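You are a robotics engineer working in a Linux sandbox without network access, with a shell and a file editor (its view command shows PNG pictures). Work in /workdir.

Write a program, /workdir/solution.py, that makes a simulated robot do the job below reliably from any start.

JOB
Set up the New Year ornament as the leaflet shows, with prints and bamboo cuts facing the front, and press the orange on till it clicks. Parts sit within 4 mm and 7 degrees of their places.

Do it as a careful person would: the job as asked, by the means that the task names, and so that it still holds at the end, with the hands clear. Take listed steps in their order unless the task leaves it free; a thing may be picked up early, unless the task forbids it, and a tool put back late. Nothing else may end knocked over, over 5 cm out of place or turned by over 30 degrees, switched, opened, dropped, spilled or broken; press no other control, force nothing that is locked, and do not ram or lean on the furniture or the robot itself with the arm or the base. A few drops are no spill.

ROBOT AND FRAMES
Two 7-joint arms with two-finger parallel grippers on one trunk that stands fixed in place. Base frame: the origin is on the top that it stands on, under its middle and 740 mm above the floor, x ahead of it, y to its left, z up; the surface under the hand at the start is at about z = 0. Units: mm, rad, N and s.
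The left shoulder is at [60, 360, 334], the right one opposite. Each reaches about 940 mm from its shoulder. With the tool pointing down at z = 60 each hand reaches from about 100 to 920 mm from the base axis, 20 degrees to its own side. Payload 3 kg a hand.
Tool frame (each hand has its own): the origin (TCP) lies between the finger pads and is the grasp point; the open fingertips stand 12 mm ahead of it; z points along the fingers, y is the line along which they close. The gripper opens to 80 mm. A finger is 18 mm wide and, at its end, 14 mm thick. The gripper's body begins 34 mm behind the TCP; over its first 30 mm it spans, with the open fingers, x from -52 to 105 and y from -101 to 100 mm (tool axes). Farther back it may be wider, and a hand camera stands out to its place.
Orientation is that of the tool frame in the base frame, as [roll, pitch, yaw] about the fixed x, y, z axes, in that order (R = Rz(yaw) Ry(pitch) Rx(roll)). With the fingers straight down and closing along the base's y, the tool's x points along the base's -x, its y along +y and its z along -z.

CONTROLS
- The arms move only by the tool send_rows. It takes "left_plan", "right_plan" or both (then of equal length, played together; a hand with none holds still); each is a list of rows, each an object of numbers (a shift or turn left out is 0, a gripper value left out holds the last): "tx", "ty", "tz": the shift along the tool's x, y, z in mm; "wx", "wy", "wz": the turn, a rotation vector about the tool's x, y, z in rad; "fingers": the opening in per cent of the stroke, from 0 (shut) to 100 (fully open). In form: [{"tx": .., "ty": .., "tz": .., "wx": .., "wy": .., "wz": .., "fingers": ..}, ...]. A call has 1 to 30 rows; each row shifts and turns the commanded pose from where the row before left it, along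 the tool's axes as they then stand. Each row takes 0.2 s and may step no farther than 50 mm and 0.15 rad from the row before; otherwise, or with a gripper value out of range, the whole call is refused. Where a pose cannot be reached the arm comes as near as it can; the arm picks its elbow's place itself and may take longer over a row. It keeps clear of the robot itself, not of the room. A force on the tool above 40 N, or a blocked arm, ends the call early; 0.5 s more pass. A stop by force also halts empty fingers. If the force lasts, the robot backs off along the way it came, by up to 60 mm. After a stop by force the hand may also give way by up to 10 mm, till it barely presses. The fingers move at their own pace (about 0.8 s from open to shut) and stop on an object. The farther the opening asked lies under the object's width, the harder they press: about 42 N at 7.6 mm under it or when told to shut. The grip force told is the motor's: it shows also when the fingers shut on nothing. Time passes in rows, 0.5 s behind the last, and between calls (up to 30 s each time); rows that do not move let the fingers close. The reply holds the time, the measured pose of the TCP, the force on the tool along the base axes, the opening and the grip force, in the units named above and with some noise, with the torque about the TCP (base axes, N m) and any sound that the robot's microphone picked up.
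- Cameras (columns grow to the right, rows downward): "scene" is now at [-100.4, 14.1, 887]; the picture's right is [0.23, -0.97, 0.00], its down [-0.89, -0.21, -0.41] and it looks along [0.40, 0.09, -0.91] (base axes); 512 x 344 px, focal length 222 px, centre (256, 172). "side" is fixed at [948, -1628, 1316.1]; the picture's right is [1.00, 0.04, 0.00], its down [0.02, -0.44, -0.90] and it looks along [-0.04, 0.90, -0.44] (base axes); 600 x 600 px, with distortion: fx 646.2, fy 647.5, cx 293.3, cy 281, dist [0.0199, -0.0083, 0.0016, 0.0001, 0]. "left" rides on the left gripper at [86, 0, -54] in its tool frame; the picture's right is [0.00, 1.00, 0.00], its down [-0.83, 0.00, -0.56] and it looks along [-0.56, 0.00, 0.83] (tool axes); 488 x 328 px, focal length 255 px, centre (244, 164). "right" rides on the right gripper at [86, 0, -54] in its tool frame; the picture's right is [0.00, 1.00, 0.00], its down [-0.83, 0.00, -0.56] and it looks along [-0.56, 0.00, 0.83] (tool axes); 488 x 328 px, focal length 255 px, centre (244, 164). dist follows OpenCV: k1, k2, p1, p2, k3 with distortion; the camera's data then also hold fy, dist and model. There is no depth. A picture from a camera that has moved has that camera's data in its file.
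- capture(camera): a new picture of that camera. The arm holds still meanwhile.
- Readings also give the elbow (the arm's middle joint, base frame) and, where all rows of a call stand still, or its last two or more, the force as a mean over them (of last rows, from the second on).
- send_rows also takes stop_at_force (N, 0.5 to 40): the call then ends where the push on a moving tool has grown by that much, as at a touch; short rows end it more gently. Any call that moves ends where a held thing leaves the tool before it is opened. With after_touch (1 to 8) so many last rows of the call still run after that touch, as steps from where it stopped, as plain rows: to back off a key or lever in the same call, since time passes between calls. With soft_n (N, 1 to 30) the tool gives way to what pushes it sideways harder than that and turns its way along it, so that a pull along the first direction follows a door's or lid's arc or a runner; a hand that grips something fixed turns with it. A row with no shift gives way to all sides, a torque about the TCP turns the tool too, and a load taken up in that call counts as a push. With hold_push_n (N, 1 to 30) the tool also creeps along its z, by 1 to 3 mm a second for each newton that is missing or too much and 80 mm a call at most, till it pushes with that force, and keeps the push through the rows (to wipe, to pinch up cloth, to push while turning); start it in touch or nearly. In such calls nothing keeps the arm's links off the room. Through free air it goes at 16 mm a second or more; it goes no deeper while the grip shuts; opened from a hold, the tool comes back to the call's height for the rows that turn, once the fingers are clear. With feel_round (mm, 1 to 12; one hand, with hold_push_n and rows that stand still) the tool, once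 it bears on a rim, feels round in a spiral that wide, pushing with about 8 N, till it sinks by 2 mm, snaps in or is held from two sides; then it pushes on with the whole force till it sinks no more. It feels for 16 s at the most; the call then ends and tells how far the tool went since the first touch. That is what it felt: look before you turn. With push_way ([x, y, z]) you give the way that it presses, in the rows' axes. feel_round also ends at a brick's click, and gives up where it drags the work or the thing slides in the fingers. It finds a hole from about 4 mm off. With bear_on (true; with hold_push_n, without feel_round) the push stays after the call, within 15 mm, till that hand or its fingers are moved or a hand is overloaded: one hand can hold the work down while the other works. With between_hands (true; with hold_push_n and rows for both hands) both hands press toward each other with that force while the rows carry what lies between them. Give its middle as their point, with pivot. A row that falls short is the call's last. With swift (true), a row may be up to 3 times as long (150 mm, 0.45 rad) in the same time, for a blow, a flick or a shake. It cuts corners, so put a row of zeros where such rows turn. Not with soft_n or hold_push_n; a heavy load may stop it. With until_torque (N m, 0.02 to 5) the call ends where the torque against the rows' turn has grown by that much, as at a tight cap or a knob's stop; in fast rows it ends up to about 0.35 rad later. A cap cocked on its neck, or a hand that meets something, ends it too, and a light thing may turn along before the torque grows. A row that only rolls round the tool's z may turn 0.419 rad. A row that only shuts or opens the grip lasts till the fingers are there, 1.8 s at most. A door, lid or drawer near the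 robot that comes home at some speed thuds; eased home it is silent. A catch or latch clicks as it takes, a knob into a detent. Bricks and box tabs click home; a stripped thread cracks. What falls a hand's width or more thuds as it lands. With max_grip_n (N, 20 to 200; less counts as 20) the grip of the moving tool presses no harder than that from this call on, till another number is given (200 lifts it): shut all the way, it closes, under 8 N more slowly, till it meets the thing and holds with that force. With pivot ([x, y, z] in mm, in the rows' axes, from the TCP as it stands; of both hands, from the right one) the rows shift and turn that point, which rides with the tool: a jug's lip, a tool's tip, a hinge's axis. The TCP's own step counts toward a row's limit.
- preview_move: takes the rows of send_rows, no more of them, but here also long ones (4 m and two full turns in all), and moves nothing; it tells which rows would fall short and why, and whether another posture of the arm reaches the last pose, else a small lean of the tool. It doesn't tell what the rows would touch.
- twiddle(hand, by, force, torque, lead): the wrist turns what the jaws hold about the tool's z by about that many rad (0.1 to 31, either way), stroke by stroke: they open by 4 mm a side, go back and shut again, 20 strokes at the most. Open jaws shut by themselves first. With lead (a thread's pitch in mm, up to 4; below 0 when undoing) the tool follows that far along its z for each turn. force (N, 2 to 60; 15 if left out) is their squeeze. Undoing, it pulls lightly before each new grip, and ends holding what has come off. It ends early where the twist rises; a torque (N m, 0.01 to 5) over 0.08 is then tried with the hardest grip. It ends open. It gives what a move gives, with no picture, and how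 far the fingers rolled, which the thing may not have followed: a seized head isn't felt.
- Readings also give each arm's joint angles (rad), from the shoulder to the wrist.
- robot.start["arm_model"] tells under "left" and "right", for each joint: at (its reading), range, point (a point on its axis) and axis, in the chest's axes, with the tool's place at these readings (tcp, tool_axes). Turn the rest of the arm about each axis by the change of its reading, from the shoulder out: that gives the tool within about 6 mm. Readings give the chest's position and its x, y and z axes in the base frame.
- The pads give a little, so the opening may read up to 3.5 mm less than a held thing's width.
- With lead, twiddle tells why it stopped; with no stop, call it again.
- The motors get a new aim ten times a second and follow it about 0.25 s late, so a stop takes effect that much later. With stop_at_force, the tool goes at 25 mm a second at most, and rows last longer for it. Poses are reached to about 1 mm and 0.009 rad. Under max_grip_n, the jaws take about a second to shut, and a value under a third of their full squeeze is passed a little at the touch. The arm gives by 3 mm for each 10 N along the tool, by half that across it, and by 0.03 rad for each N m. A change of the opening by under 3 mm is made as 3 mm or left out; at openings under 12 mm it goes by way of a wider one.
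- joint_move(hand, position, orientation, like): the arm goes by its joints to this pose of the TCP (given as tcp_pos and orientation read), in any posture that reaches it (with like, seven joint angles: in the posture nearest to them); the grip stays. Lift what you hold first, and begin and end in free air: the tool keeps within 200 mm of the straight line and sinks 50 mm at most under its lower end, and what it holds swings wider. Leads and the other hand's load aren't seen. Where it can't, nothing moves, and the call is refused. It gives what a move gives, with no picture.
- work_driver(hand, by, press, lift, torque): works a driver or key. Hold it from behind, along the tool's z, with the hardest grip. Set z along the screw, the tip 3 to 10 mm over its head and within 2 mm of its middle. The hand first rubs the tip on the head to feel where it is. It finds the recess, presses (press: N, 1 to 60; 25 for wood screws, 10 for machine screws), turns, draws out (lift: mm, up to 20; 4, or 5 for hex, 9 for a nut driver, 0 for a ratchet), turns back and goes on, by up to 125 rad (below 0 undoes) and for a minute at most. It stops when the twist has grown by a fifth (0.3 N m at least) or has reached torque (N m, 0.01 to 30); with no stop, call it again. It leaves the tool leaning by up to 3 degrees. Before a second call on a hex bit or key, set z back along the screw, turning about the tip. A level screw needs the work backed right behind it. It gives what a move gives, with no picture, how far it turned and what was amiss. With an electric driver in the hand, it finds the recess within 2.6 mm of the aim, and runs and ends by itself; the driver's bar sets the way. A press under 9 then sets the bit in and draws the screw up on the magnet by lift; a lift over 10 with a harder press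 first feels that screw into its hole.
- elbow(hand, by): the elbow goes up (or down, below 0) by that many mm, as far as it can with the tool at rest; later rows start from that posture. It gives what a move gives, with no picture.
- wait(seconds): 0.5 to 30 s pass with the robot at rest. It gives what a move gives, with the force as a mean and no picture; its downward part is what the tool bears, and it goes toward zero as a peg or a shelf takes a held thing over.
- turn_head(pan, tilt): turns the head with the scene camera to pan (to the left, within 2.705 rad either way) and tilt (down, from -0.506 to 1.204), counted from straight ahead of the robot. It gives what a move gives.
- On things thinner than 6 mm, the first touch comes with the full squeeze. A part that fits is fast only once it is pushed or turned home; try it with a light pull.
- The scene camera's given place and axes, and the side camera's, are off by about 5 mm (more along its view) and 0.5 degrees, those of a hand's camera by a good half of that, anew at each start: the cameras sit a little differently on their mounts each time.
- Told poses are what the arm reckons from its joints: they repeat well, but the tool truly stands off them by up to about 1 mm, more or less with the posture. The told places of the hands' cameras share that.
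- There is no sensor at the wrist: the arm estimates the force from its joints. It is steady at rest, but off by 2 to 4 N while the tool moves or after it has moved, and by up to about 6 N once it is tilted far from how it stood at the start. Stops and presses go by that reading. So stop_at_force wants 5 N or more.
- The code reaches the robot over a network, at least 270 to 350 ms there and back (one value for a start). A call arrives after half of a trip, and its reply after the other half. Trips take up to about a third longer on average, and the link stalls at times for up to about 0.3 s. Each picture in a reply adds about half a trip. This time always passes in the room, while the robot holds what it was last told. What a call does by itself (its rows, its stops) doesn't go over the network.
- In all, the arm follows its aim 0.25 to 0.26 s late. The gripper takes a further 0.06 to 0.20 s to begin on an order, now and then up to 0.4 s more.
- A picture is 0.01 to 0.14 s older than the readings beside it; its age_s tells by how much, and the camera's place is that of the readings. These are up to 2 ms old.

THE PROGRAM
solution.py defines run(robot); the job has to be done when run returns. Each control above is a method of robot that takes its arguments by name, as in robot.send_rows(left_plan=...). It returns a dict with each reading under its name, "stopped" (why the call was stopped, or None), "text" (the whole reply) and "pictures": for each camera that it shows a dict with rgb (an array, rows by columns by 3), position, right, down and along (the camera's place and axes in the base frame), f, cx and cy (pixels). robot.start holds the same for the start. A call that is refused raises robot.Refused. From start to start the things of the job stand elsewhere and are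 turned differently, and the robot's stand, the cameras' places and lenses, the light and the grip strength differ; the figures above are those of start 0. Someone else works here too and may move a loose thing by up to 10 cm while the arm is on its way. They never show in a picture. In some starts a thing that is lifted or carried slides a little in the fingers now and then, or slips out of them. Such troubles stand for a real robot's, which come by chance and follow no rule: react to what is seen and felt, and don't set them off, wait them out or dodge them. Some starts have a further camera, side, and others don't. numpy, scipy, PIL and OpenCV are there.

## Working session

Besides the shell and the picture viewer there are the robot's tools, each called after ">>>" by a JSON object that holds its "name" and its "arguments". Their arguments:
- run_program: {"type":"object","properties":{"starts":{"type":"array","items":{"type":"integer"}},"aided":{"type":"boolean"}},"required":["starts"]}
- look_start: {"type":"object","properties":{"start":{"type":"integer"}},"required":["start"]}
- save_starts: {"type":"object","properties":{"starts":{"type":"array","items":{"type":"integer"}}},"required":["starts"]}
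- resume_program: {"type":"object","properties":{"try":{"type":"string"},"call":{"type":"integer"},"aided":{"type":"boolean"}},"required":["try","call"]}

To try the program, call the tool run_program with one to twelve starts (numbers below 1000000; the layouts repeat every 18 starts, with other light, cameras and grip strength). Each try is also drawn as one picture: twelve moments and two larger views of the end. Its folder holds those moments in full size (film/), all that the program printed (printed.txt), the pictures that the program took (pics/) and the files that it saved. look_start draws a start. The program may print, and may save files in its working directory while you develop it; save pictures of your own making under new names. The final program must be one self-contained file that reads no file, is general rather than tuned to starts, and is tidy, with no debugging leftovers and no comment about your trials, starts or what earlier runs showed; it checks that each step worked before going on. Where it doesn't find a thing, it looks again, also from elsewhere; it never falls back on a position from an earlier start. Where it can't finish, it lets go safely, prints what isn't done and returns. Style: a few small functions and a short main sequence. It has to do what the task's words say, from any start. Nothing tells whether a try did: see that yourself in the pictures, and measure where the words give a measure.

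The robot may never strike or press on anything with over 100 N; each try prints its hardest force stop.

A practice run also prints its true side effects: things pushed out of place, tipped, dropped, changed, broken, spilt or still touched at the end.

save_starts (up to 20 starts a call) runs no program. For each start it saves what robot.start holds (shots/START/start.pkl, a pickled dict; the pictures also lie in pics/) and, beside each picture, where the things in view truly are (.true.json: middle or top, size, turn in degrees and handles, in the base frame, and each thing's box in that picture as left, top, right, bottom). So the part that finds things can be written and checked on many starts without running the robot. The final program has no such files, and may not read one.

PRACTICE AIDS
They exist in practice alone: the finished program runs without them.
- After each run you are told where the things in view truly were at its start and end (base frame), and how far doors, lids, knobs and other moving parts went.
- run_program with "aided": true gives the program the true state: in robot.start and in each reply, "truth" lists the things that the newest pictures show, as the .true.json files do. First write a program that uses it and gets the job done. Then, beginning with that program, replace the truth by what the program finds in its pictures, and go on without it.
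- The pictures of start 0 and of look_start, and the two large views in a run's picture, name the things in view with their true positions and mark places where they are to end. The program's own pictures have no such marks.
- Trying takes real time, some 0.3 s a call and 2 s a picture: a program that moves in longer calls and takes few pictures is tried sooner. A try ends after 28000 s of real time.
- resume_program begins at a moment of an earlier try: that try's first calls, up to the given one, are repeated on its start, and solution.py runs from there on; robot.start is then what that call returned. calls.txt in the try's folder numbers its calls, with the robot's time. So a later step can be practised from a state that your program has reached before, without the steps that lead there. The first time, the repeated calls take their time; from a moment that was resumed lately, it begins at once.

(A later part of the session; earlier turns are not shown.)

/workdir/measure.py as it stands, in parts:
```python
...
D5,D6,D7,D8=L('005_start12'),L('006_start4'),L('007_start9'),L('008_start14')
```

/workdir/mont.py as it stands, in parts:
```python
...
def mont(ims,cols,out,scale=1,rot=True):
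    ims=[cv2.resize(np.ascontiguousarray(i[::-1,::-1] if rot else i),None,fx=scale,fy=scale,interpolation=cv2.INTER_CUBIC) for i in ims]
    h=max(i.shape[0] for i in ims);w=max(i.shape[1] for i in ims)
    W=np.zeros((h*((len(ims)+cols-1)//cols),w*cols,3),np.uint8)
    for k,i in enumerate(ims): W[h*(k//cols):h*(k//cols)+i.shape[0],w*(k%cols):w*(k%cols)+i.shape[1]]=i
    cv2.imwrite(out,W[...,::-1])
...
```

```bash
cd /workdir && cat devlib.py kin.py solution.py mont.py lay.py
```

```text
import numpy as np, pickle, time
from scipy.spatial.transform import Rotation as Rot
def unit(v): v=np.asarray(v,float); return v/np.linalg.norm(v)
def Rz(a): return Rot.from_euler('z',a).as_matrix()
CAM_P=np.array([86.,0,-54]); CAM_R=np.array([[0,1,0],[-.8265,0,-.563],[-.563,0,.8265]]).T
DOWN=np.diag([-1.,1,-1])
class Dev:
    def __init__(s,robot):
        s.r=robot; s.last=robot.start; s.shots=[]; s.truth={}
        s.note(robot.start)
    def note(s,rep):
        s.last={**s.last,**rep}
        tr=rep.get('truth')
        if tr:
            if isinstance(tr,dict): tr=tr.get('things',tr)
            for t in tr:
                k=t['name']
                if k in('straw tub','bamboo bundle'):
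                    for i in (0,1):
                        kk=f'{k}{i}'
                        if kk not in s.truth or np.linalg.norm(np.subtract(s.truth[kk]['centre'],t['centre']))<20: k=kk;break
                s.truth[k]=t
        return rep
    def pose(s,h):
        return np.array(s.last[h+'_tcp_pos'],float),Rot.from_euler('xyz',s.last[h+'_orientation']).as_matrix()
    def rows(s,h,p,R,step=45,rs=.14,fingers=None):
        p0,R0=s.pose(h); w=Rot.from_matrix(R0.T@R).as_rotvec()
        n=max(1,int(np.ceil(max(np.linalg.norm(p-p0)/step,np.linalg.norm(w)/rs))))
        rows=[]
        for i in range(n):
            Ri=R0@Rot.from_rotvec(w*i/n).as_matrix(); t=Ri.T@(p-p0)/n
            rows.append(dict(zip(('tx','ty','tz','wx','wy','wz'),map(float,[*t,*(w/n)]))))
        if fingers is not None: rows[0]['fingers']=fingers
        return rows
    def go(s,h,p,R=None,step=45,fingers=None,**kw):
        p=np.asarray(p,float)
        if R is None: R=s.pose(h)[1]
        rows=s.rows(h,p,R,step,fingers=fingers)
        for i in range(0,len(rows),30):
            rep=s.note(s.r.send_rows(**{h+'_plan':rows[i:i+30]},**kw))
            if rep['stopped']: print('STOP',rep['stopped']);break
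        q,Q=s.pose(h)
        e=np.linalg.norm(q-p);a=np.linalg.norm(Rot.from_matrix(Q.T@R).as_rotvec())
        if e>2 or a>.02: print('short',h,p.round(),round(e,1),round(a,3))
        return rep
    def jm(s,h,p,R,**kw):
        try: return s.note(s.r.joint_move(hand=h,position=[float(x) for x in p],orientation=[float(x) for x in Rot.from_matrix(R).as_euler('xyz')],**kw))
        except s.r.Refused as e: print('refused',e)
    def snap(s,cam,tag=''):
        rep=s.note(s.r.capture(camera=cam))
        d=dict(rep['pictures'][cam]); d['tag']=tag; d['cam']=cam; d['read']={k:v for k,v in s.last.items() if k not in('pictures','text','arm_model')}
        s.shots.append(d); return d
    def save(s,name):
        pickle.dump(dict(shots=s.shots,truth=s.truth),open(name,'wb'))
def view(target,dist,az,tilt,roll=0):
    """tool pose whose camera looks at target; az: horizontal look direction; tilt: from straight down"""
    al=np.array([np.cos(az)*np.sin(tilt),np.sin(az)*np.sin(tilt),-np.cos(tilt)])
    ri=np.array([-np.sin(az),np.cos(az),0]); dn=np.cross(al,ri)
    Rc=np.array([ri,dn,al]).T@Rz(roll)
    R=Rc@CAM_R.T
    return np.asarray(target,float)-al*dist-R@CAM_P,R
from kin import Arm
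def jgo(d,h,p,R):
    if not hasattr(d,'arm'): d.arm={k:Arm(d.r.start,k) for k in('left','right')}
    q=d.arm[h].best(np.asarray(p,float),R)
    if q is None: print('no ik',h,p); return False
    t=d.last['clock']
    rep=d.jm(h,p,R,like=[float(x) for x in q])
    if rep is None: return False
    print('jm',h,np.round(p),'dq',np.abs(q-d.last[h+'_joint angles']).max().round(3),'err',np.linalg.norm(d.pose(h)[0]-p).round(1),'t',round(d.last['clock']-t,1),rep['stopped'])
    return True
def settle(d,h): d.note(d.r.wait(seconds=.5))
def hand_pts():
    g=[]
    for x in np.linspace(-52,105,9):
        for y in np.linspace(-101,101,11):
            if x>40 and abs(y)>35: continue
            for z in (-34,-64,-100): g.append((x,y,z))
    for y in(-54,-40,40,54):
        for z in(12,-10):
            for x in(-10,10): g.append((x,y,z))
    for x in(-55,0,55):
        for y in(-55,0,55):
            for z in (-140,-200,-260,-330): g.append((x,y,z))
    return np.array(g,float)
HP=hand_pts()
def clear(d,p,R,m=10):
    P=HP@R.T+p
    if P[:,2].min()<m: return False
    for k,t in d.truth.items():
        q=(P-t['centre'])@Rz(np.radians(t['yaw']))
        if (np.all(abs(q)<np.array(t['size'])/2+m,1)).any(): return False
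    return True
def look(d,h,tgt,dist,az,tilt,tag,hi=260):
    for dd in range(0,90,10):
        p,R=view(tgt,dist+dd,az,np.radians(tilt))
        if all(clear(d,p+[0,0,z],R) for z in (0,30,60,100,150,200)): break
    else: return
    if not hasattr(d,'arm'): d.arm={k:Arm(d.r.start,k) for k in('left','right')}
    if d.arm[h].best(p,R) is None: return
    q,Q=d.pose(h)
    if q[2]<hi-5: d.go(h,[q[0],q[1],hi])
    if not jgo(d,h,np.array([p[0],p[1],max(p[2],hi)]),R): return
    d.go(h,p,R); settle(d,h); d.snap(h,tag)
def frame(t):
    return np.array([t['centre'][0],t['centre'][1],0.]),Rz(np.radians(t['yaw']))
import numpy as np
from scipy.spatial.transform import Rotation as Rot
class Arm:
    def __init__(s,start,h):
        m=start['arm_model'][h]; s.h=h
        C=np.array(start['chest axes']).T; o=np.array(start['chest position'])
        s.at=np.array(m['at']); s.lim=np.array(m['range'])
        s.pt=np.array(m['point'])@C.T+o; s.ax=np.array(m['axis'])@C.T; s.ax/=np.linalg.norm(s.ax,axis=1)[:,None]
        s.tcp=C@m['tcp']+o; s.R=Rot.from_matrix(C@np.array(m['tool_axes']).T).as_matrix()
    def fk(s,q):
        q=np.atleast_2d(q); n=len(q); R=np.tile(np.eye(3),(n,1,1)); t=np.zeros((n,3)); P=[];A=[]
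        for j in range(7):
            P.append(R@s.pt[j]+t); A.append(R@s.ax[j])
            R=R@Rot.from_rotvec(np.outer(q[:,j]-s.at[j],s.ax[j])).as_matrix(); t=P[-1]-R@s.pt[j]
        return R@s.tcp+t,R@s.R,np.stack(P,1),np.stack(A,1)
    def ik(s,p,R,q0,it=60):
        q=np.array(np.atleast_2d(q0),float); lo,hi=s.lim[:,0]+.06,s.lim[:,1]-.06
        mid=s.lim.mean(1); half=(s.lim[:,1]-s.lim[:,0])/2
        for k in range(it):
            x,Q,P,A=s.fk(q)
            e=np.c_[(p-x)/300,Rot.from_matrix(R@Q.transpose(0,2,1)).as_rotvec()]
            J=np.concatenate([np.cross(A,x[:,None]-P)/300,A],2).transpose(0,2,1)
            Ji=J.transpose(0,2,1)@np.linalg.inv(J@J.transpose(0,2,1)+np.eye(6)*(.003 if k<it-8 else 1e-5))
            u=(q-mid)/half
            g=-(u**7*1.0+u*[.1,0,.3,0,.1,0,0])*(k<it-8)
            dq=np.einsum('nij,nj->ni',Ji,e-np.einsum('nij,nj->ni',J,g))+g
            dq*=np.minimum(1,.4/np.maximum(abs(dq).max(1),1e-9))[:,None]
            q=np.clip(q+dq,lo,hi)
        x,Q,P,A=s.fk(q)
        err=np.linalg.norm(p-x,axis=1)+300*Rot.from_matrix(R@Q.transpose(0,2,1)).magnitude()
        u=(q-mid)/half
        return q,err,(u**8/8+u*u*[.05,0,.15,0,.05,0,0]).sum(1)
    def best(s,p,R):
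        rng=np.random.default_rng(0)
        q0=np.array([0,0,0,2.3,0,1,-.8])+rng.uniform(-1,1,(24,7))*[1,.5,1,.5,1.2,.8,2.5]
        q,e,c=s.ik(p,R,q0); c=np.where(e<1,c,9)
        i=c.argmin(); return (q[i] if c[i]<9 else None)
import sys,os
sys.path.insert(0,'/workdir')
from devlib import *
G={'offering tray':(29,35),'large mochi':(14,78)}
def grip(d,h,w,**kw):
    r=d.note(d.r.send_rows(**{h+'_plan':[{'fingers':w/.8}]},**kw)); return r
def run(robot):
    d=Dev(robot)
    jgo(d,'right',[300,-600,330],DOWN)
    jgo(d,'left',[400,400,330],DOWN); d.snap('left','x')
    T=dict(d.truth)
    h='left'
    for k in('offering tray','large mochi','toy orange'):
        c=np.array(T[k]['centre'])
        for az,tilt in[(0,0),(0,50),(-1.3,50),(1.3,50),(0,85),(.8,80),(-.8,80)]:
            look(d,h,c,125,az,tilt,k)
    q,Q=d.pose(h); d.go(h,[q[0],q[1],300]); jgo(d,'left',[400,400,330],DOWN)
    c=np.array(T['leaflet']['centre'])
    for az,tilt in[(0,30),(.6,40),(1.2,50),(-.3,55),(.4,0)]:
        look(d,'right',c+[-60,-150,-60],300,az,tilt,'leaflet',300)
    for k in('bamboo bundle0','bamboo bundle1'):
        c=np.array(T[k]['centre'])+[0,0,25]
        for az,tilt in[(0,0),(0,75),(-1.2,70),(1.2,70),(.6,80)]:
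            look(d,'right',c,115,az,tilt,k)
    q,Q=d.pose('right'); d.go('right',[q[0],q[1],300]);jgo(d,'right',[300,-600,330],DOWN)
    for k,(z,w) in G.items():
        t=T[k]; o,B=frame(t); yaw=np.radians(t['yaw'])
        per={'offering tray':np.pi/2}.get(k,np.pi)
        yaw=(yaw+per/2)%per-per/2
        if k in('large mochi',): yaw=0
        R=Rz(yaw)@DOWN
        jgo(d,h,o+[0,0,300],R); grip(d,h,w)
        d.go(h,o+[0,0,z+20],R); settle(d,h); d.snap(h,'pre '+k)
        r=d.go(h,o+[0,0,z],R,stop_at_force=8)
        r=grip(d,h,0,max_grip_n=25); print(k,'width',r[h+'_gripper_width'],r[h+'_finger_force'],d.pose(h)[0]-o,r[h+'_wrist_force'])
        d.go(h,o+[0,0,z+30],R,step=10); d.go(h,o+[0,0,300],R)
        S=np.array([400,50,420.]); jgo(d,h,S,DOWN); settle(d,h); d.snap(h,'own '+k)
        for tl,dist in((90,230),(120,190),(140,170)):
            p,Q=view(S-[0,0,z*.8],dist,np.pi/2,np.radians(tl)); jgo(d,'right',p,Q)
            settle(d,h); d.snap('right','held '+k)
        jgo(d,'right',[300,-600,330],DOWN)
        jgo(d,h,o+[0,0,300],R); d.go(h,o+[0,0,z+30],R); r=d.go(h,o+[0,0,z],R,stop_at_force=8); print(r['stopped'])
        grip(d,h,w); d.go(h,o+[0,0,300],R)
    d.save('ex1.pkl')
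import pickle,sys,numpy as np,cv2
def mont(ims,cols,out,scale=1,rot=True):
    ims=[cv2.resize(np.ascontiguousarray(i[::-1,::-1] if rot else i),None,fx=scale,fy=scale,interpolation=cv2.INTER_CUBIC) for i in ims]
    h=max(i.shape[0] for i in ims);w=max(i.shape[1] for i in ims)
    W=np.zeros((h*((len(ims)+cols-1)//cols),w*cols,3),np.uint8)
    for k,i in enumerate(ims): W[h*(k//cols):h*(k//cols)+i.shape[0],w*(k%cols):w*(k%cols)+i.shape[1]]=i
    cv2.imwrite(out,W[...,::-1])
if __name__=='__main__':
    D=pickle.load(open(sys.argv[1],'rb'))['shots']
    idx=eval(sys.argv[2]); mont([D[i]['rgb'] for i in idx],int(sys.argv[3]),'pics/a.png',float(sys.argv[4]) if len(sys.argv)>4 else 1)
import json,glob,pickle
for s in range(18):
    st=pickle.load(open(f'shots/{s}/start.pkl','rb'))
    T={}
    for f in glob.glob(f'shots/{s}/pics/*.true.json'):
        for t in json.load(open(f))['things']:
            T[(t['name'],tuple(t['centre']))]=t
    print('---',s,st['left_tcp_pos'],st['right_tcp_pos'],st['chest position'],st.get('head pan, tilt'),list(st['pictures']), st['pictures']['scene']['position'],[ (p['f']) for p in st['pictures'].values()])
    print('; '.join(f"{T[k]['name'].split()[-1] if 'mochi' not in T[k]['name'] else T[k]['name'][0]+'mochi'} {int(T[k]['centre'][0])},{int(T[k]['centre'][1])},{int(T[k]['yaw'])}" for k in sorted(T)))
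    for k in T:
        S.setdefault(k[0],set()).add((tuple(T[k]['size']),tuple(T[k]['foot_top_z']),T[k]['tilt'])) if (S:=globals().setdefault('S',{})) is not None else 0
for k,v in S.items(): print(k,v)
```

View /workdir/start0/pics/000_scene.png

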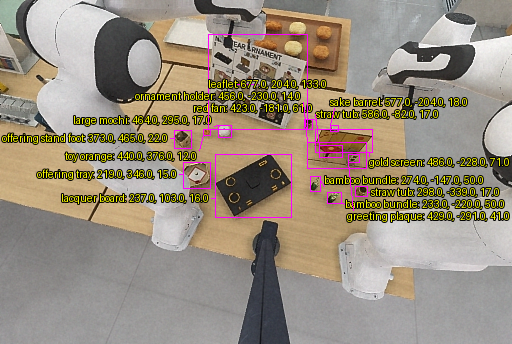

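View /workdir/start0/pics/000_side.png

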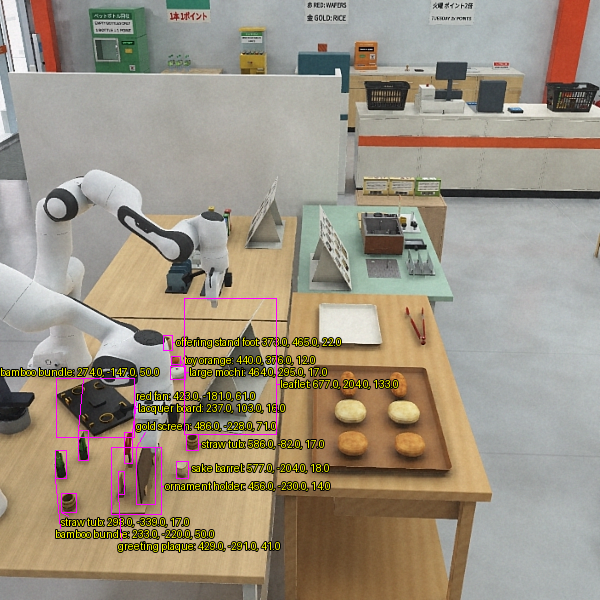

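```bash
cd /workdir && python lay.py; python - <<'E'
import pickle
for r in ('005_start12','006_start4','007_start9','008_start14'):
    D=pickle.load(open(f'runs/{r}/ex1.pkl','rb'))
    print(r,[(i,s['cam'][0],s['tag']) for i,s in enumerate(D['shots'])])
E
```

```text
--- 0 [626.7, 247.5, 341.8] [565.8, -348.3, 261.1] [0.1, 0.1, 333.9] [0.232, 1.147] ['scene', 'right', 'left', 'side'] [-100.4   14.1  887. ] [222.2, 255.2, 255.2, 646.2]
bundle 233,-220,-162; bundle 274,-147,-79; screen 486,-228,-87; plaque 429,-291,-87; board 237,103,134; lmochi 464,295,-24; leaflet 677,204,-102; foot 373,465,-117; tray 219,346,119; holder 456,-230,-87; fan 423,-181,-87; barrel 577,-204,145; tub 298,-339,-119; tub 586,-82,-31; orange 440,376,-154
--- 1 [499.2, 290.9, 248.9] [538.3, -151.3, 288.0] [-0.1, 0.0, 333.8] None ['scene', 'right', 'left', 'side'] [  912.9 -1533.9  1078. ] [457.8, 255.2, 255.2, 406.3]
bundle 294,-84,-80; bundle 368,-160,-124; screen 559,-174,-75; plaque 517,-248,-75; board 345,164,-99; lmochi 559,248,92; leaflet 718,320,-89; foot 505,140,-22; tray 225,422,59; holder 530,-182,-75; fan 488,-142,-75; barrel 251,-38,94; smochi 474,515,101; tub 166,18,-146; tub 187,-103,-59; orange 412,354,-52
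--- 2 [586.2, -23.7, 280.0] [380.1, -476.0, 310.4] [-0.1, -0.0, 333.9] None ['scene', 'right', 'left', 'side'] [ 1530.1 -2300.5  1280.8] [472.6, 255.2, 255.2, 385.0]
bundle 252,-367,-58; bundle 350,-401,-155; screen 506,-455,-76; plaque 462,-528,-76; board 421,-51,-84; lmochi 452,185,-74; leaflet 675,-51,-103; foot 236,-64,-5; tray 116,150,-7; holder 477,-462,-76; fan 436,-421,-76; barrel 215,-213,167; smochi 381,338,-171; tub 136,-43,-42; tub 346,-317,-119
--- 3 [614.9, 105.2, 305.7] [541.3, -306.6, 247.6] [-0.3, -0.0, 333.9] None ['scene', 'right', 'left', 'side'] [  240.9 -1523.5  1033.4] [426.7, 255.2, 255.2, 305.8]
bundle 282,-237,-143; bundle 310,-104,-63; screen 533,-197,-73; plaque 493,-272,-73; board 419,36,2; lmochi 307,188,45; leaflet 701,180,-97; foot 341,309,145; tray 328,468,-136; holder 504,-206,-73; fan 461,-167,-73; barrel 352,-226,109; smochi 110,137,126; tub 187,113,-147; tub 237,-293,50
--- 4 [628.0, 49.4, 246.9] [463.8, -315.4, 274.5] [0.0, -0.0, 334.0] None ['scene', 'right', 'left', 'side'] [  153.4 -1189.3   921.3] [335.8, 255.2, 255.2, 760.8]
bundle 330,-242,-43; bundle 446,-254,-94; screen 579,-316,-78; plaque 533,-387,-78; board 353,9,-87; lmochi 373,398,150; leaflet 672,174,-87; foot 507,78,-170; tray 195,221,91; holder 550,-322,-78; fan 510,-280,-78; barrel 392,-361,-64; smochi 192,66,-141; tub 164,-22,-158; tub 233,-364,155
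--- 5 [556.7, 127.4, 272.9] [580.0, -335.2, 268.2] [0.1, 0.1, 334.1] [0.082, 1.073] ['scene', 'right', 'left', 'side'] [-93.6   5.5 891.7] [195.7, 255.2, 255.2, 691.3]
bundle 299,-151,-63; bundle 312,-245,-164; screen 479,-311,-101; plaque 409,-359,-101; board 324,-8,-176; lmochi 260,241,-11; leaflet 627,110,-93; foot 169,168,64; tray 470,459,-174; holder 450,-306,-101; fan 429,-251,-101; barrel 75,-72,-105; smochi 329,474,23; tub 255,-370,30; tub 258,-210,136; orange 360,172,-106
--- 6 [502.1, 247.3, 243.0] [627.2, -304.7, 331.8] [-0.1, -0.0, 334.0] [0.305, 1.044] ['scene', 'right', 'left', 'side'] [-94.5  20.6 893.7] [256.7, 255.2, 255.2, 702.7]
bundle 274,-56,-151; bundle 279,-7,-77; screen 469,-139,-92; plaque 406,-196,-92; board 377,174,-86; lmochi 532,59,-12; leaflet 711,379,-92; foot 506,522,-122; tray 331,576,15; holder 439,-137,-92; fan 411,-86,-92; barrel 540,-135,100; smochi 441,656,-106; tub 150,169,74; tub 214,248,172; orange 516,340,47
--- 7 [460.8, 267.1, 336.3] [494.2, -232.1, 276.3] [0.0, -0.1, 334.0] None ['scene', 'right', 'left', 'side'] [-158.3 -367.3 1402.9] [172.8, 255.2, 255.2, 435.7]
bundle 231,-65,-49; bundle 251,-254,-151; screen 457,-226,-73; plaque 417,-301,-73; board 166,121,-84; lmochi 446,266,-87; leaflet 653,215,-94; foot 466,154,-58; tray 214,490,96; holder 428,-235,-73; fan 384,-196,-73; smochi 335,302,165; tub 62,-176,149; tub 151,-222,111; orange 292,385,-166
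--- 8 [576.5, 211.4, 298.0] [596.4, -329.1, 338.1] [0.1, -0.1, 334.0] None ['scene', 'right', 'left', 'side'] [   61.1 -1500.9  1261.6] [371.5, 255.2, 255.2, 654.4]
bundle 286,-131,-37; bundle 337,-188,-141; screen 545,-225,-113; board 306,51,-175; lmochi 419,381,-88; leaflet 687,192,-96; foot 247,282,-77; tray 233,450,72; holder 518,-213,-113; fan 510,-155,-113; barrel 323,-356,28; smochi 406,240,172; tub 192,-111,-106; tub 322,195,-66; orange 445,482,-157
--- 9 [539.0, 235.0, 271.2] [573.0, -303.5, 306.4] [0.1, 0.1, 334.0] [0.091, 1.068] ['scene', 'right', 'left', 'side'] [-93.3   6.  892.1] [195.9, 255.2, 255.2, 687.0]
bundle 398,-237,-141; bundle 405,-104,-94; screen 585,-219,-79; plaque 538,-290,-79; board 372,83,-95; lmochi 177,218,171; leaflet 688,298,-90; foot 409,307,36; tray 294,426,-108; holder 556,-225,-79; fan 517,-181,-79; barrel 353,-120,-119; smochi 520,81,-13; tub 157,40,147; tub 543,-4,116; orange 538,243,75
--- 10 [588.3, 230.2, 341.6] [496.4, -338.2, 303.3] [-0.2, 0.0, 333.9] None ['scene', 'right', 'left', 'side'] [ 1634.1 -2104.3  1305.5] [466.9, 255.2, 255.2, 419.5]
bundle 307,-180,-163; bundle 329,-115,-100; screen 482,-252,-86; plaque 426,-316,-86; board 358,68,-19; lmochi 256,257,129; leaflet 683,308,-90; foot 353,278,171; tray 191,521,166; holder 452,-254,-86; fan 419,-206,-86; barrel 575,-216,107; smochi 515,283,34; tub 115,-174,-88; tub 201,-214,130; orange 442,400,-79
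--- 11 [470.1, 287.1, 290.0] [558.7, -161.2, 336.4] [-0.0, -0.0, 333.9] None ['scene', 'right', 'left', 'side'] [ 1505.8 -1750.2   886.2] [412.2, 255.2, 255.2, 842.6]
bundle 286,-45,-66; bundle 296,-136,-94; screen 467,-165,-90; plaque 408,-225,-90; board 240,138,-171; lmochi 497,379,-125; leaflet 683,274,-91; foot 291,340,-172; tray 187,552,25; holder 437,-165,-90; fan 407,-115,-90; barrel 194,-217,-161; smochi 433,203,-1; tub 133,-99,148; tub 550,90,2; orange 411,439,-159
--- 12 [556.0, 66.0, 331.5] [500.8, -456.7, 242.3] [-0.0, 0.0, 333.9] None ['scene', 'right', 'left', 'side'] [  771.6 -2196.9  1039.9] [472.6, 255.2, 255.2, 541.5]
bundle 311,-265,-137; bundle 379,-247,-99; screen 490,-320,-90; plaque 430,-380,-90; board 254,-71,-6; lmochi 219,293,-119; leaflet 586,78,-102; foot 312,96,-30; tray 472,391,-35; holder 460,-320,-90; fan 430,-270,-90; barrel 561,-299,-38; smochi 214,101,-134; tub 159,-235,-160; tub 548,-237,55; orange 399,228,144
--- 13 [541.0, 221.0, 267.5] [625.0, -299.4, 334.7] [0.1, 0.1, 334.0] None ['scene', 'right', 'left', 'side'] [  602.  -1495.9  1206.3] [408.1, 255.2, 255.2, 383.6]
bundle 254,-123,-95; bundle 300,-118,-160; screen 472,-177,-92; plaque 410,-234,-92; board 349,154,-88; lmochi 528,262,-5; leaflet 697,305,-92; foot 480,382,-123; tray 346,543,-61; holder 442,-175,-92; fan 415,-124,-92; barrel 599,-148,61; smochi 486,90,-59; tub 182,177,-46; tub 198,88,-59
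--- 14 [581.2, -81.4, 260.1] [425.3, -504.0, 349.8] [-0.1, -0.1, 334.0] [-0.344, 1.082] ['scene', 'right', 'left', 'side'] [-97.9 -22.2 891.1] [252.2, 255.2, 255.2, 489.2]
bundle 275,-409,-140; bundle 300,-344,-29; screen 488,-381,-98; plaque 420,-432,-98; board 357,-121,8; lmochi 511,97,-157; leaflet 702,88,-89; foot 200,58,104; tray 418,266,-113; holder 458,-377,-98; fan 436,-323,-98; barrel 182,-544,143; smochi 249,212,32; tub 203,-354,108; tub 260,-544,-3; orange 307,67,-58
--- 15 [585.4, 248.3, 332.6] [656.7, -187.3, 256.4] [0.0, 0.1, 333.9] None ['scene', 'right', 'left', 'side'] [  289.5 -1538.3   856.9] [472.6, 255.2, 255.2, 658.2]
bundle 331,-82,-88; bundle 397,-155,-97; screen 503,-168,-91; plaque 442,-227,-91; board 320,130,-90; lmochi 466,192,-35; leaflet 634,353,-86; foot 259,329,-177; tray 307,603,138; holder 473,-167,-91; fan 444,-117,-91; barrel 185,-11,-171; smochi 463,580,-173; tub 186,132,-46; tub 230,-271,6; orange 381,342,-165
--- 16 [442.4, 342.9, 341.4] [611.1, -170.7, 295.7] [-0.1, 0.1, 334.0] [0.353, 1.107] ['scene', 'right', 'left', 'side'] [-99.7  22.2 889.6] [196.9, 255.2, 255.2, 434.1]
bundle 278,-7,-66; bundle 300,-64,-138; screen 493,-176,-102; plaque 422,-222,-102; board 414,126,173; lmochi 391,474,-127; leaflet 695,370,-83; foot 282,330,-95; tray 207,505,9; holder 464,-170,-102; fan 445,-114,-102; barrel 196,-37,-100; smochi 155,203,17; tub 228,186,-143; tub 261,-156,159
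--- 17 [589.5, 153.3, 291.7] [528.5, -337.2, 261.7] [0.0, 0.3, 333.9] None ['scene', 'right', 'left', 'side'] [ 1180.9 -1733.4  1332.2] [425.0, 255.2, 255.2, 274.5]
bundle 244,-257,-41; bundle 414,-345,-103; screen 565,-241,-80; plaque 516,-310,-80; board 353,12,-94; lmochi 139,168,-64; leaflet 710,145,-93; foot 540,-51,-125; tray 501,324,105; holder 535,-246,-80; fan 497,-202,-80; barrel 151,24,114; smochi 521,53,-51; tub 231,-416,146; tub 273,-323,-2
lacquer board {((276.0, 164.0, 32.0), (0.0, 32.0), 0)}
offering stand foot {((54.0, 54.0, 44.0), (0.0, 44.0), 0)}
offering tray {((100.0, 100.0, 29.0), (0.0, 29.0), 0)}
large mochi {((58.0, 58.0, 34.0), (0.0, 34.0), 0)}
straw tub {((34.0, 34.0, 34.0), (0.0, 34.0), 0)}
bamboo bundle {((23.0, 23.0, 100.0), (0.0, 100.0), 0)}
sake barrel {((32.0, 32.0, 36.0), (0.0, 36.0), 0)}
gold screen {((200.0, 4.0, 125.0), (8.0, 133.0), 0)}
red fan {((95.0, 4.0, 106.0), (8.0, 114.0), 0)}
greeting plaque {((26.0, 5.0, 66.0), (8.0, 74.0), 0)}
toy orange {((31.0, 31.0, 25.0), (0.0, 25.0), 0)}
leaflet {((420.0, 193.0, 265.0), (0.0, 265.0), 0)}
ornament holder {((260.0, 90.0, 28.0), (0.0, 28.0), 0)}
small mochi {((46.0, 46.0, 29.0), (0.0, 29.0), 0)}
005_start12 [(0, 'r', 'lacquer board'), (1, 'r', 'lacquer board'), (2, 'r', 'lacquer board'), (3, 'r', 'lacquer board'), (4, 'r', 'lacquer board'), (5, 'l', 'offering stand foot'), (6, 'l', 'offering stand foot'), (7, 'l', 'offering stand foot'), (8, 'l', 'offering stand foot'), (9, 'l', 'offering stand foot'), (10, 'l', 'offering tray'), (11, 'l', 'offering tray'), (12, 'l', 'offering tray'), (13, 'l', 'offering tray'), (14, 'l', 'large mochi'), (15, 'l', 'large mochi'), (16, 'l', 'large mochi'), (17, 'l', 'large mochi'), (18, 'l', 'large mochi'), (19, 'l', 'small mochi'), (20, 'l', 'small mochi'),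 (21, 'l', 'small mochi'), (22, 'l', 'small mochi'), (23, 'l', 'small mochi'), (24, 'r', 'bamboo bundle0'), (25, 'r', 'bamboo bundle0'), (26, 'r', 'bamboo bundle0'), (27, 'r', 'bamboo bundle0'), (28, 'r', 'bamboo bundle0'), (29, 'r', 'straw tub1'), (30, 'r', 'straw tub1'), (31, 'r', 'straw tub1'), (32, 'r', 'straw tub1'), (33, 'r', 'straw tub1'), (34, 'r', 'bamboo bundle1'), (35, 'r', 'bamboo bundle1'), (36, 'r', 'bamboo bundle1'), (37, 'r', 'bamboo bundle1'), (38, 'r', 'bamboo bundle1'), (39, 'r', 'sake barrel'), (40, 'r', 'sake barrel'), (41, 'r', 'gold screen'), (42, 'r', 'gold screen'), (43, 'r', 'gold screen'), (44, 'r', 'gold screen'), (45, 'r', 'gold screen'), (46, 'r', 'red fan'), (47, 'r', 'red fan'), (48, 'r', 'red fan'), (49, 'r', 'red fan'), (50, 'r', 'red fan'), (51, 'r', 'greeting plaque'), (52, 'r', 'greeting plaque'), (53, 'r', 'greeting plaque'), (54, 'r', 'greeting plaque'), (55, 'r', 'greeting plaque'), (56, 'l', 'toy orange'), (57, 'l', 'toy orange'), (58, 'l', 'toy orange'), (59, 'l', 'toy orange')]
006_start4 [(0, 'l', 'survey'), (1, 'r', 'survey'), (2, 'r', 'lacquer board'), (3, 'r', 'lacquer board'), (4, 'r', 'lacquer board'), (5, 'r', 'lacquer board'), (6, 'r', 'lacquer board'), (7, 'r', 'lacquer board'), (8, 'r', 'lacquer board'), (9, 'r', 'lacquer board'), (10, 'r', 'lacquer board'), (11, 'r', 'lacquer board'), (12, 'r', 'lacquer board'), (13, 'r', 'lacquer board'), (14, 'r', 'lacquer board'), (15, 'r', 'lacquer board'), (16, 'r', 'lacquer board'), (17, 'r', 'sake barrel'), (18, 'r', 'sake barrel'), (19, 'r', 'sake barrel'), (20, 'r', 'straw tub0'), (21, 'r', 'straw tub0'), (22, 'r', 'straw tub0'), (23, 'r', 'straw tub0'), (24, 'r', 'straw tub0'), (25, 'r', 'straw tub0'), (26, 'r', 'straw tub1'), (27, 'r', 'bamboo bundle0'), (28, 'r', 'bamboo bundle0'),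 (29, 'r', 'bamboo bundle0'), (30, 'r', 'bamboo bundle0'), (31, 'r', 'bamboo bundle1'), (32, 'r', 'bamboo bundle1'), (33, 'r', 'bamboo bundle1'), (34, 'r', 'bamboo bundle1'), (35, 'r', 'bamboo bundle1'), (36, 'r', 'bamboo bundle1'), (37, 'r', 'bamboo bundle1'), (38, 'r', 'red fan'), (39, 'r', 'red fan'), (40, 'r', 'red fan'), (41, 'r', 'red fan'), (42, 'r', 'red fan'), (43, 'r', 'red fan'), (44, 'r', 'greeting plaque'), (45, 'r', 'greeting plaque'), (46, 'r', 'greeting plaque'), (47, 'r', 'grip'), (48, 'l', 'own'), (49, 'r', 'grip'), (50, 'l', 'own'), (51, 'r', 'grip'), (52, 'l', 'own'), (53, 'r', 'grip'), (54, 'l', 'own'), (55, 'r', 'grip'), (56, 'l', 'own'), (57, 'r', 'grip'), (58, 'l', 'own'), (59, 'r', 'grip'), (60, 'l', 'own'), (61, 'r', 'grip'), (62, 'l', 'own'), (63, 'r', 'grip')]
007_start9 [(0, 'l', 'pre offering stand foot'), (1, 'l', 'own offering stand foot'), (2, 'r', 'held offering stand foot'), (3, 'r', 'held offering stand foot'), (4, 'r', 'held offering stand foot'), (5, 'r', 'held offering stand foot'), (6, 'l', 'pre offering tray'), (7, 'l', 'own offering tray'), (8, 'r', 'held offering tray'), (9, 'r', 'held offering tray'), (10, 'r', 'held offering tray'), (11, 'r', 'held offering tray'), (12, 'l', 'pre large mochi'), (13, 'l', 'own large mochi'), (14, 'r', 'held large mochi'), (15, 'r', 'held large mochi'), (16, 'r', 'held large mochi'), (17, 'r', 'held large mochi'), (18, 'l', 'pre small mochi'), (19, 'l', 'own small mochi'), (20, 'r', 'held small mochi'), (21, 'r', 'held small mochi'), (22, 'r', 'held small mochi'), (23, 'r', 'held small mochi'), (24, 'l', 'pre toy orange'), (25, 'l', 'own toy orange'), (26, 'r', 'held toy orange'), (27, 'r', 'held toy orange'), (28, 'r', 'held toy orange'), (29, 'r', 'held toy orange'), (30, 'l', 'pre straw tub0'),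 (31, 'l', 'own straw tub0'), (32, 'r', 'held straw tub0'), (33, 'r', 'held straw tub0'), (34, 'r', 'held straw tub0'), (35, 'r', 'held straw tub0'), (36, 'l', 'pre sake barrel'), (37, 'l', 'own sake barrel'), (38, 'r', 'held sake barrel'), (39, 'r', 'held sake barrel'), (40, 'r', 'held sake barrel'), (41, 'r', 'held sake barrel'), (42, 'l', 'pre bamboo bundle1'), (43, 'l', 'own bamboo bundle1'), (44, 'r', 'held bamboo bundle1'), (45, 'r', 'held bamboo bundle1'), (46, 'r', 'held bamboo bundle1'), (47, 'r', 'held bamboo bundle1'), (48, 'l', 'pre red fan'), (49, 'l', 'own red fan'), (50, 'r', 'held red fan'), (51, 'r', 'held red fan'), (52, 'r', 'held red fan'), (53, 'r', 'held red fan'), (54, 'l', 'pre greeting plaque'), (55, 'l', 'own greeting plaque'), (56, 'r', 'held greeting plaque'), (57, 'r', 'held greeting plaque'), (58, 'r', 'held greeting plaque'), (59, 'r', 'held greeting plaque'), (60, 'l', 'pre gold screen'), (61, 'l', 'own gold screen'), (62, 'r', 'held gold screen'), (63, 'r', 'held gold screen'), (64, 'r', 'held gold screen'), (65, 'r', 'held gold screen')]
008_start14 [(0, 'l', 'x'), (1, 'l', 'offering tray'), (2, 'l', 'offering tray'), (3, 'l', 'offering tray'), (4, 'l', 'offering tray'), (5, 'l', 'large mochi'), (6, 'l', 'toy orange'), (7, 'l', 'toy orange'), (8, 'l', 'toy orange'), (9, 'l', 'toy orange'), (10, 'r', 'leaflet'), (11, 'r', 'leaflet'), (12, 'r', 'leaflet'), (13, 'r', 'leaflet'), (14, 'r', 'bamboo bundle0'), (15, 'r', 'bamboo bundle1'), (16, 'l', 'pre offering tray'), (17, 'l', 'own offering tray'), (18, 'r', 'held offering tray'), (19, 'r', 'held offering tray'), (20, 'r', 'held offering tray'), (21, 'l', 'pre large mochi'), (22, 'l', 'own large mochi'), (23, 'r', 'held large mochi'), (24, 'r', 'held large mochi'), (25, 'r', 'held large mochi')]
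```

```bash
cd /workdir && python - <<'E'
from measure import *
mont([D5['shots'][i]['rgb'] for i in (10,11,12,13)]+[D7['shots'][i]['rgb'] for i in (6,7,8,9,10,11)]+[D8['shots'][i]['rgb'] for i in (18,19)],3,'pics/a.png',1.2)
mont([D6['shots'][i]['rgb'] for i in range(27,39)],3,'pics/b.png',1.2)
E
```

```text
(no output)
```

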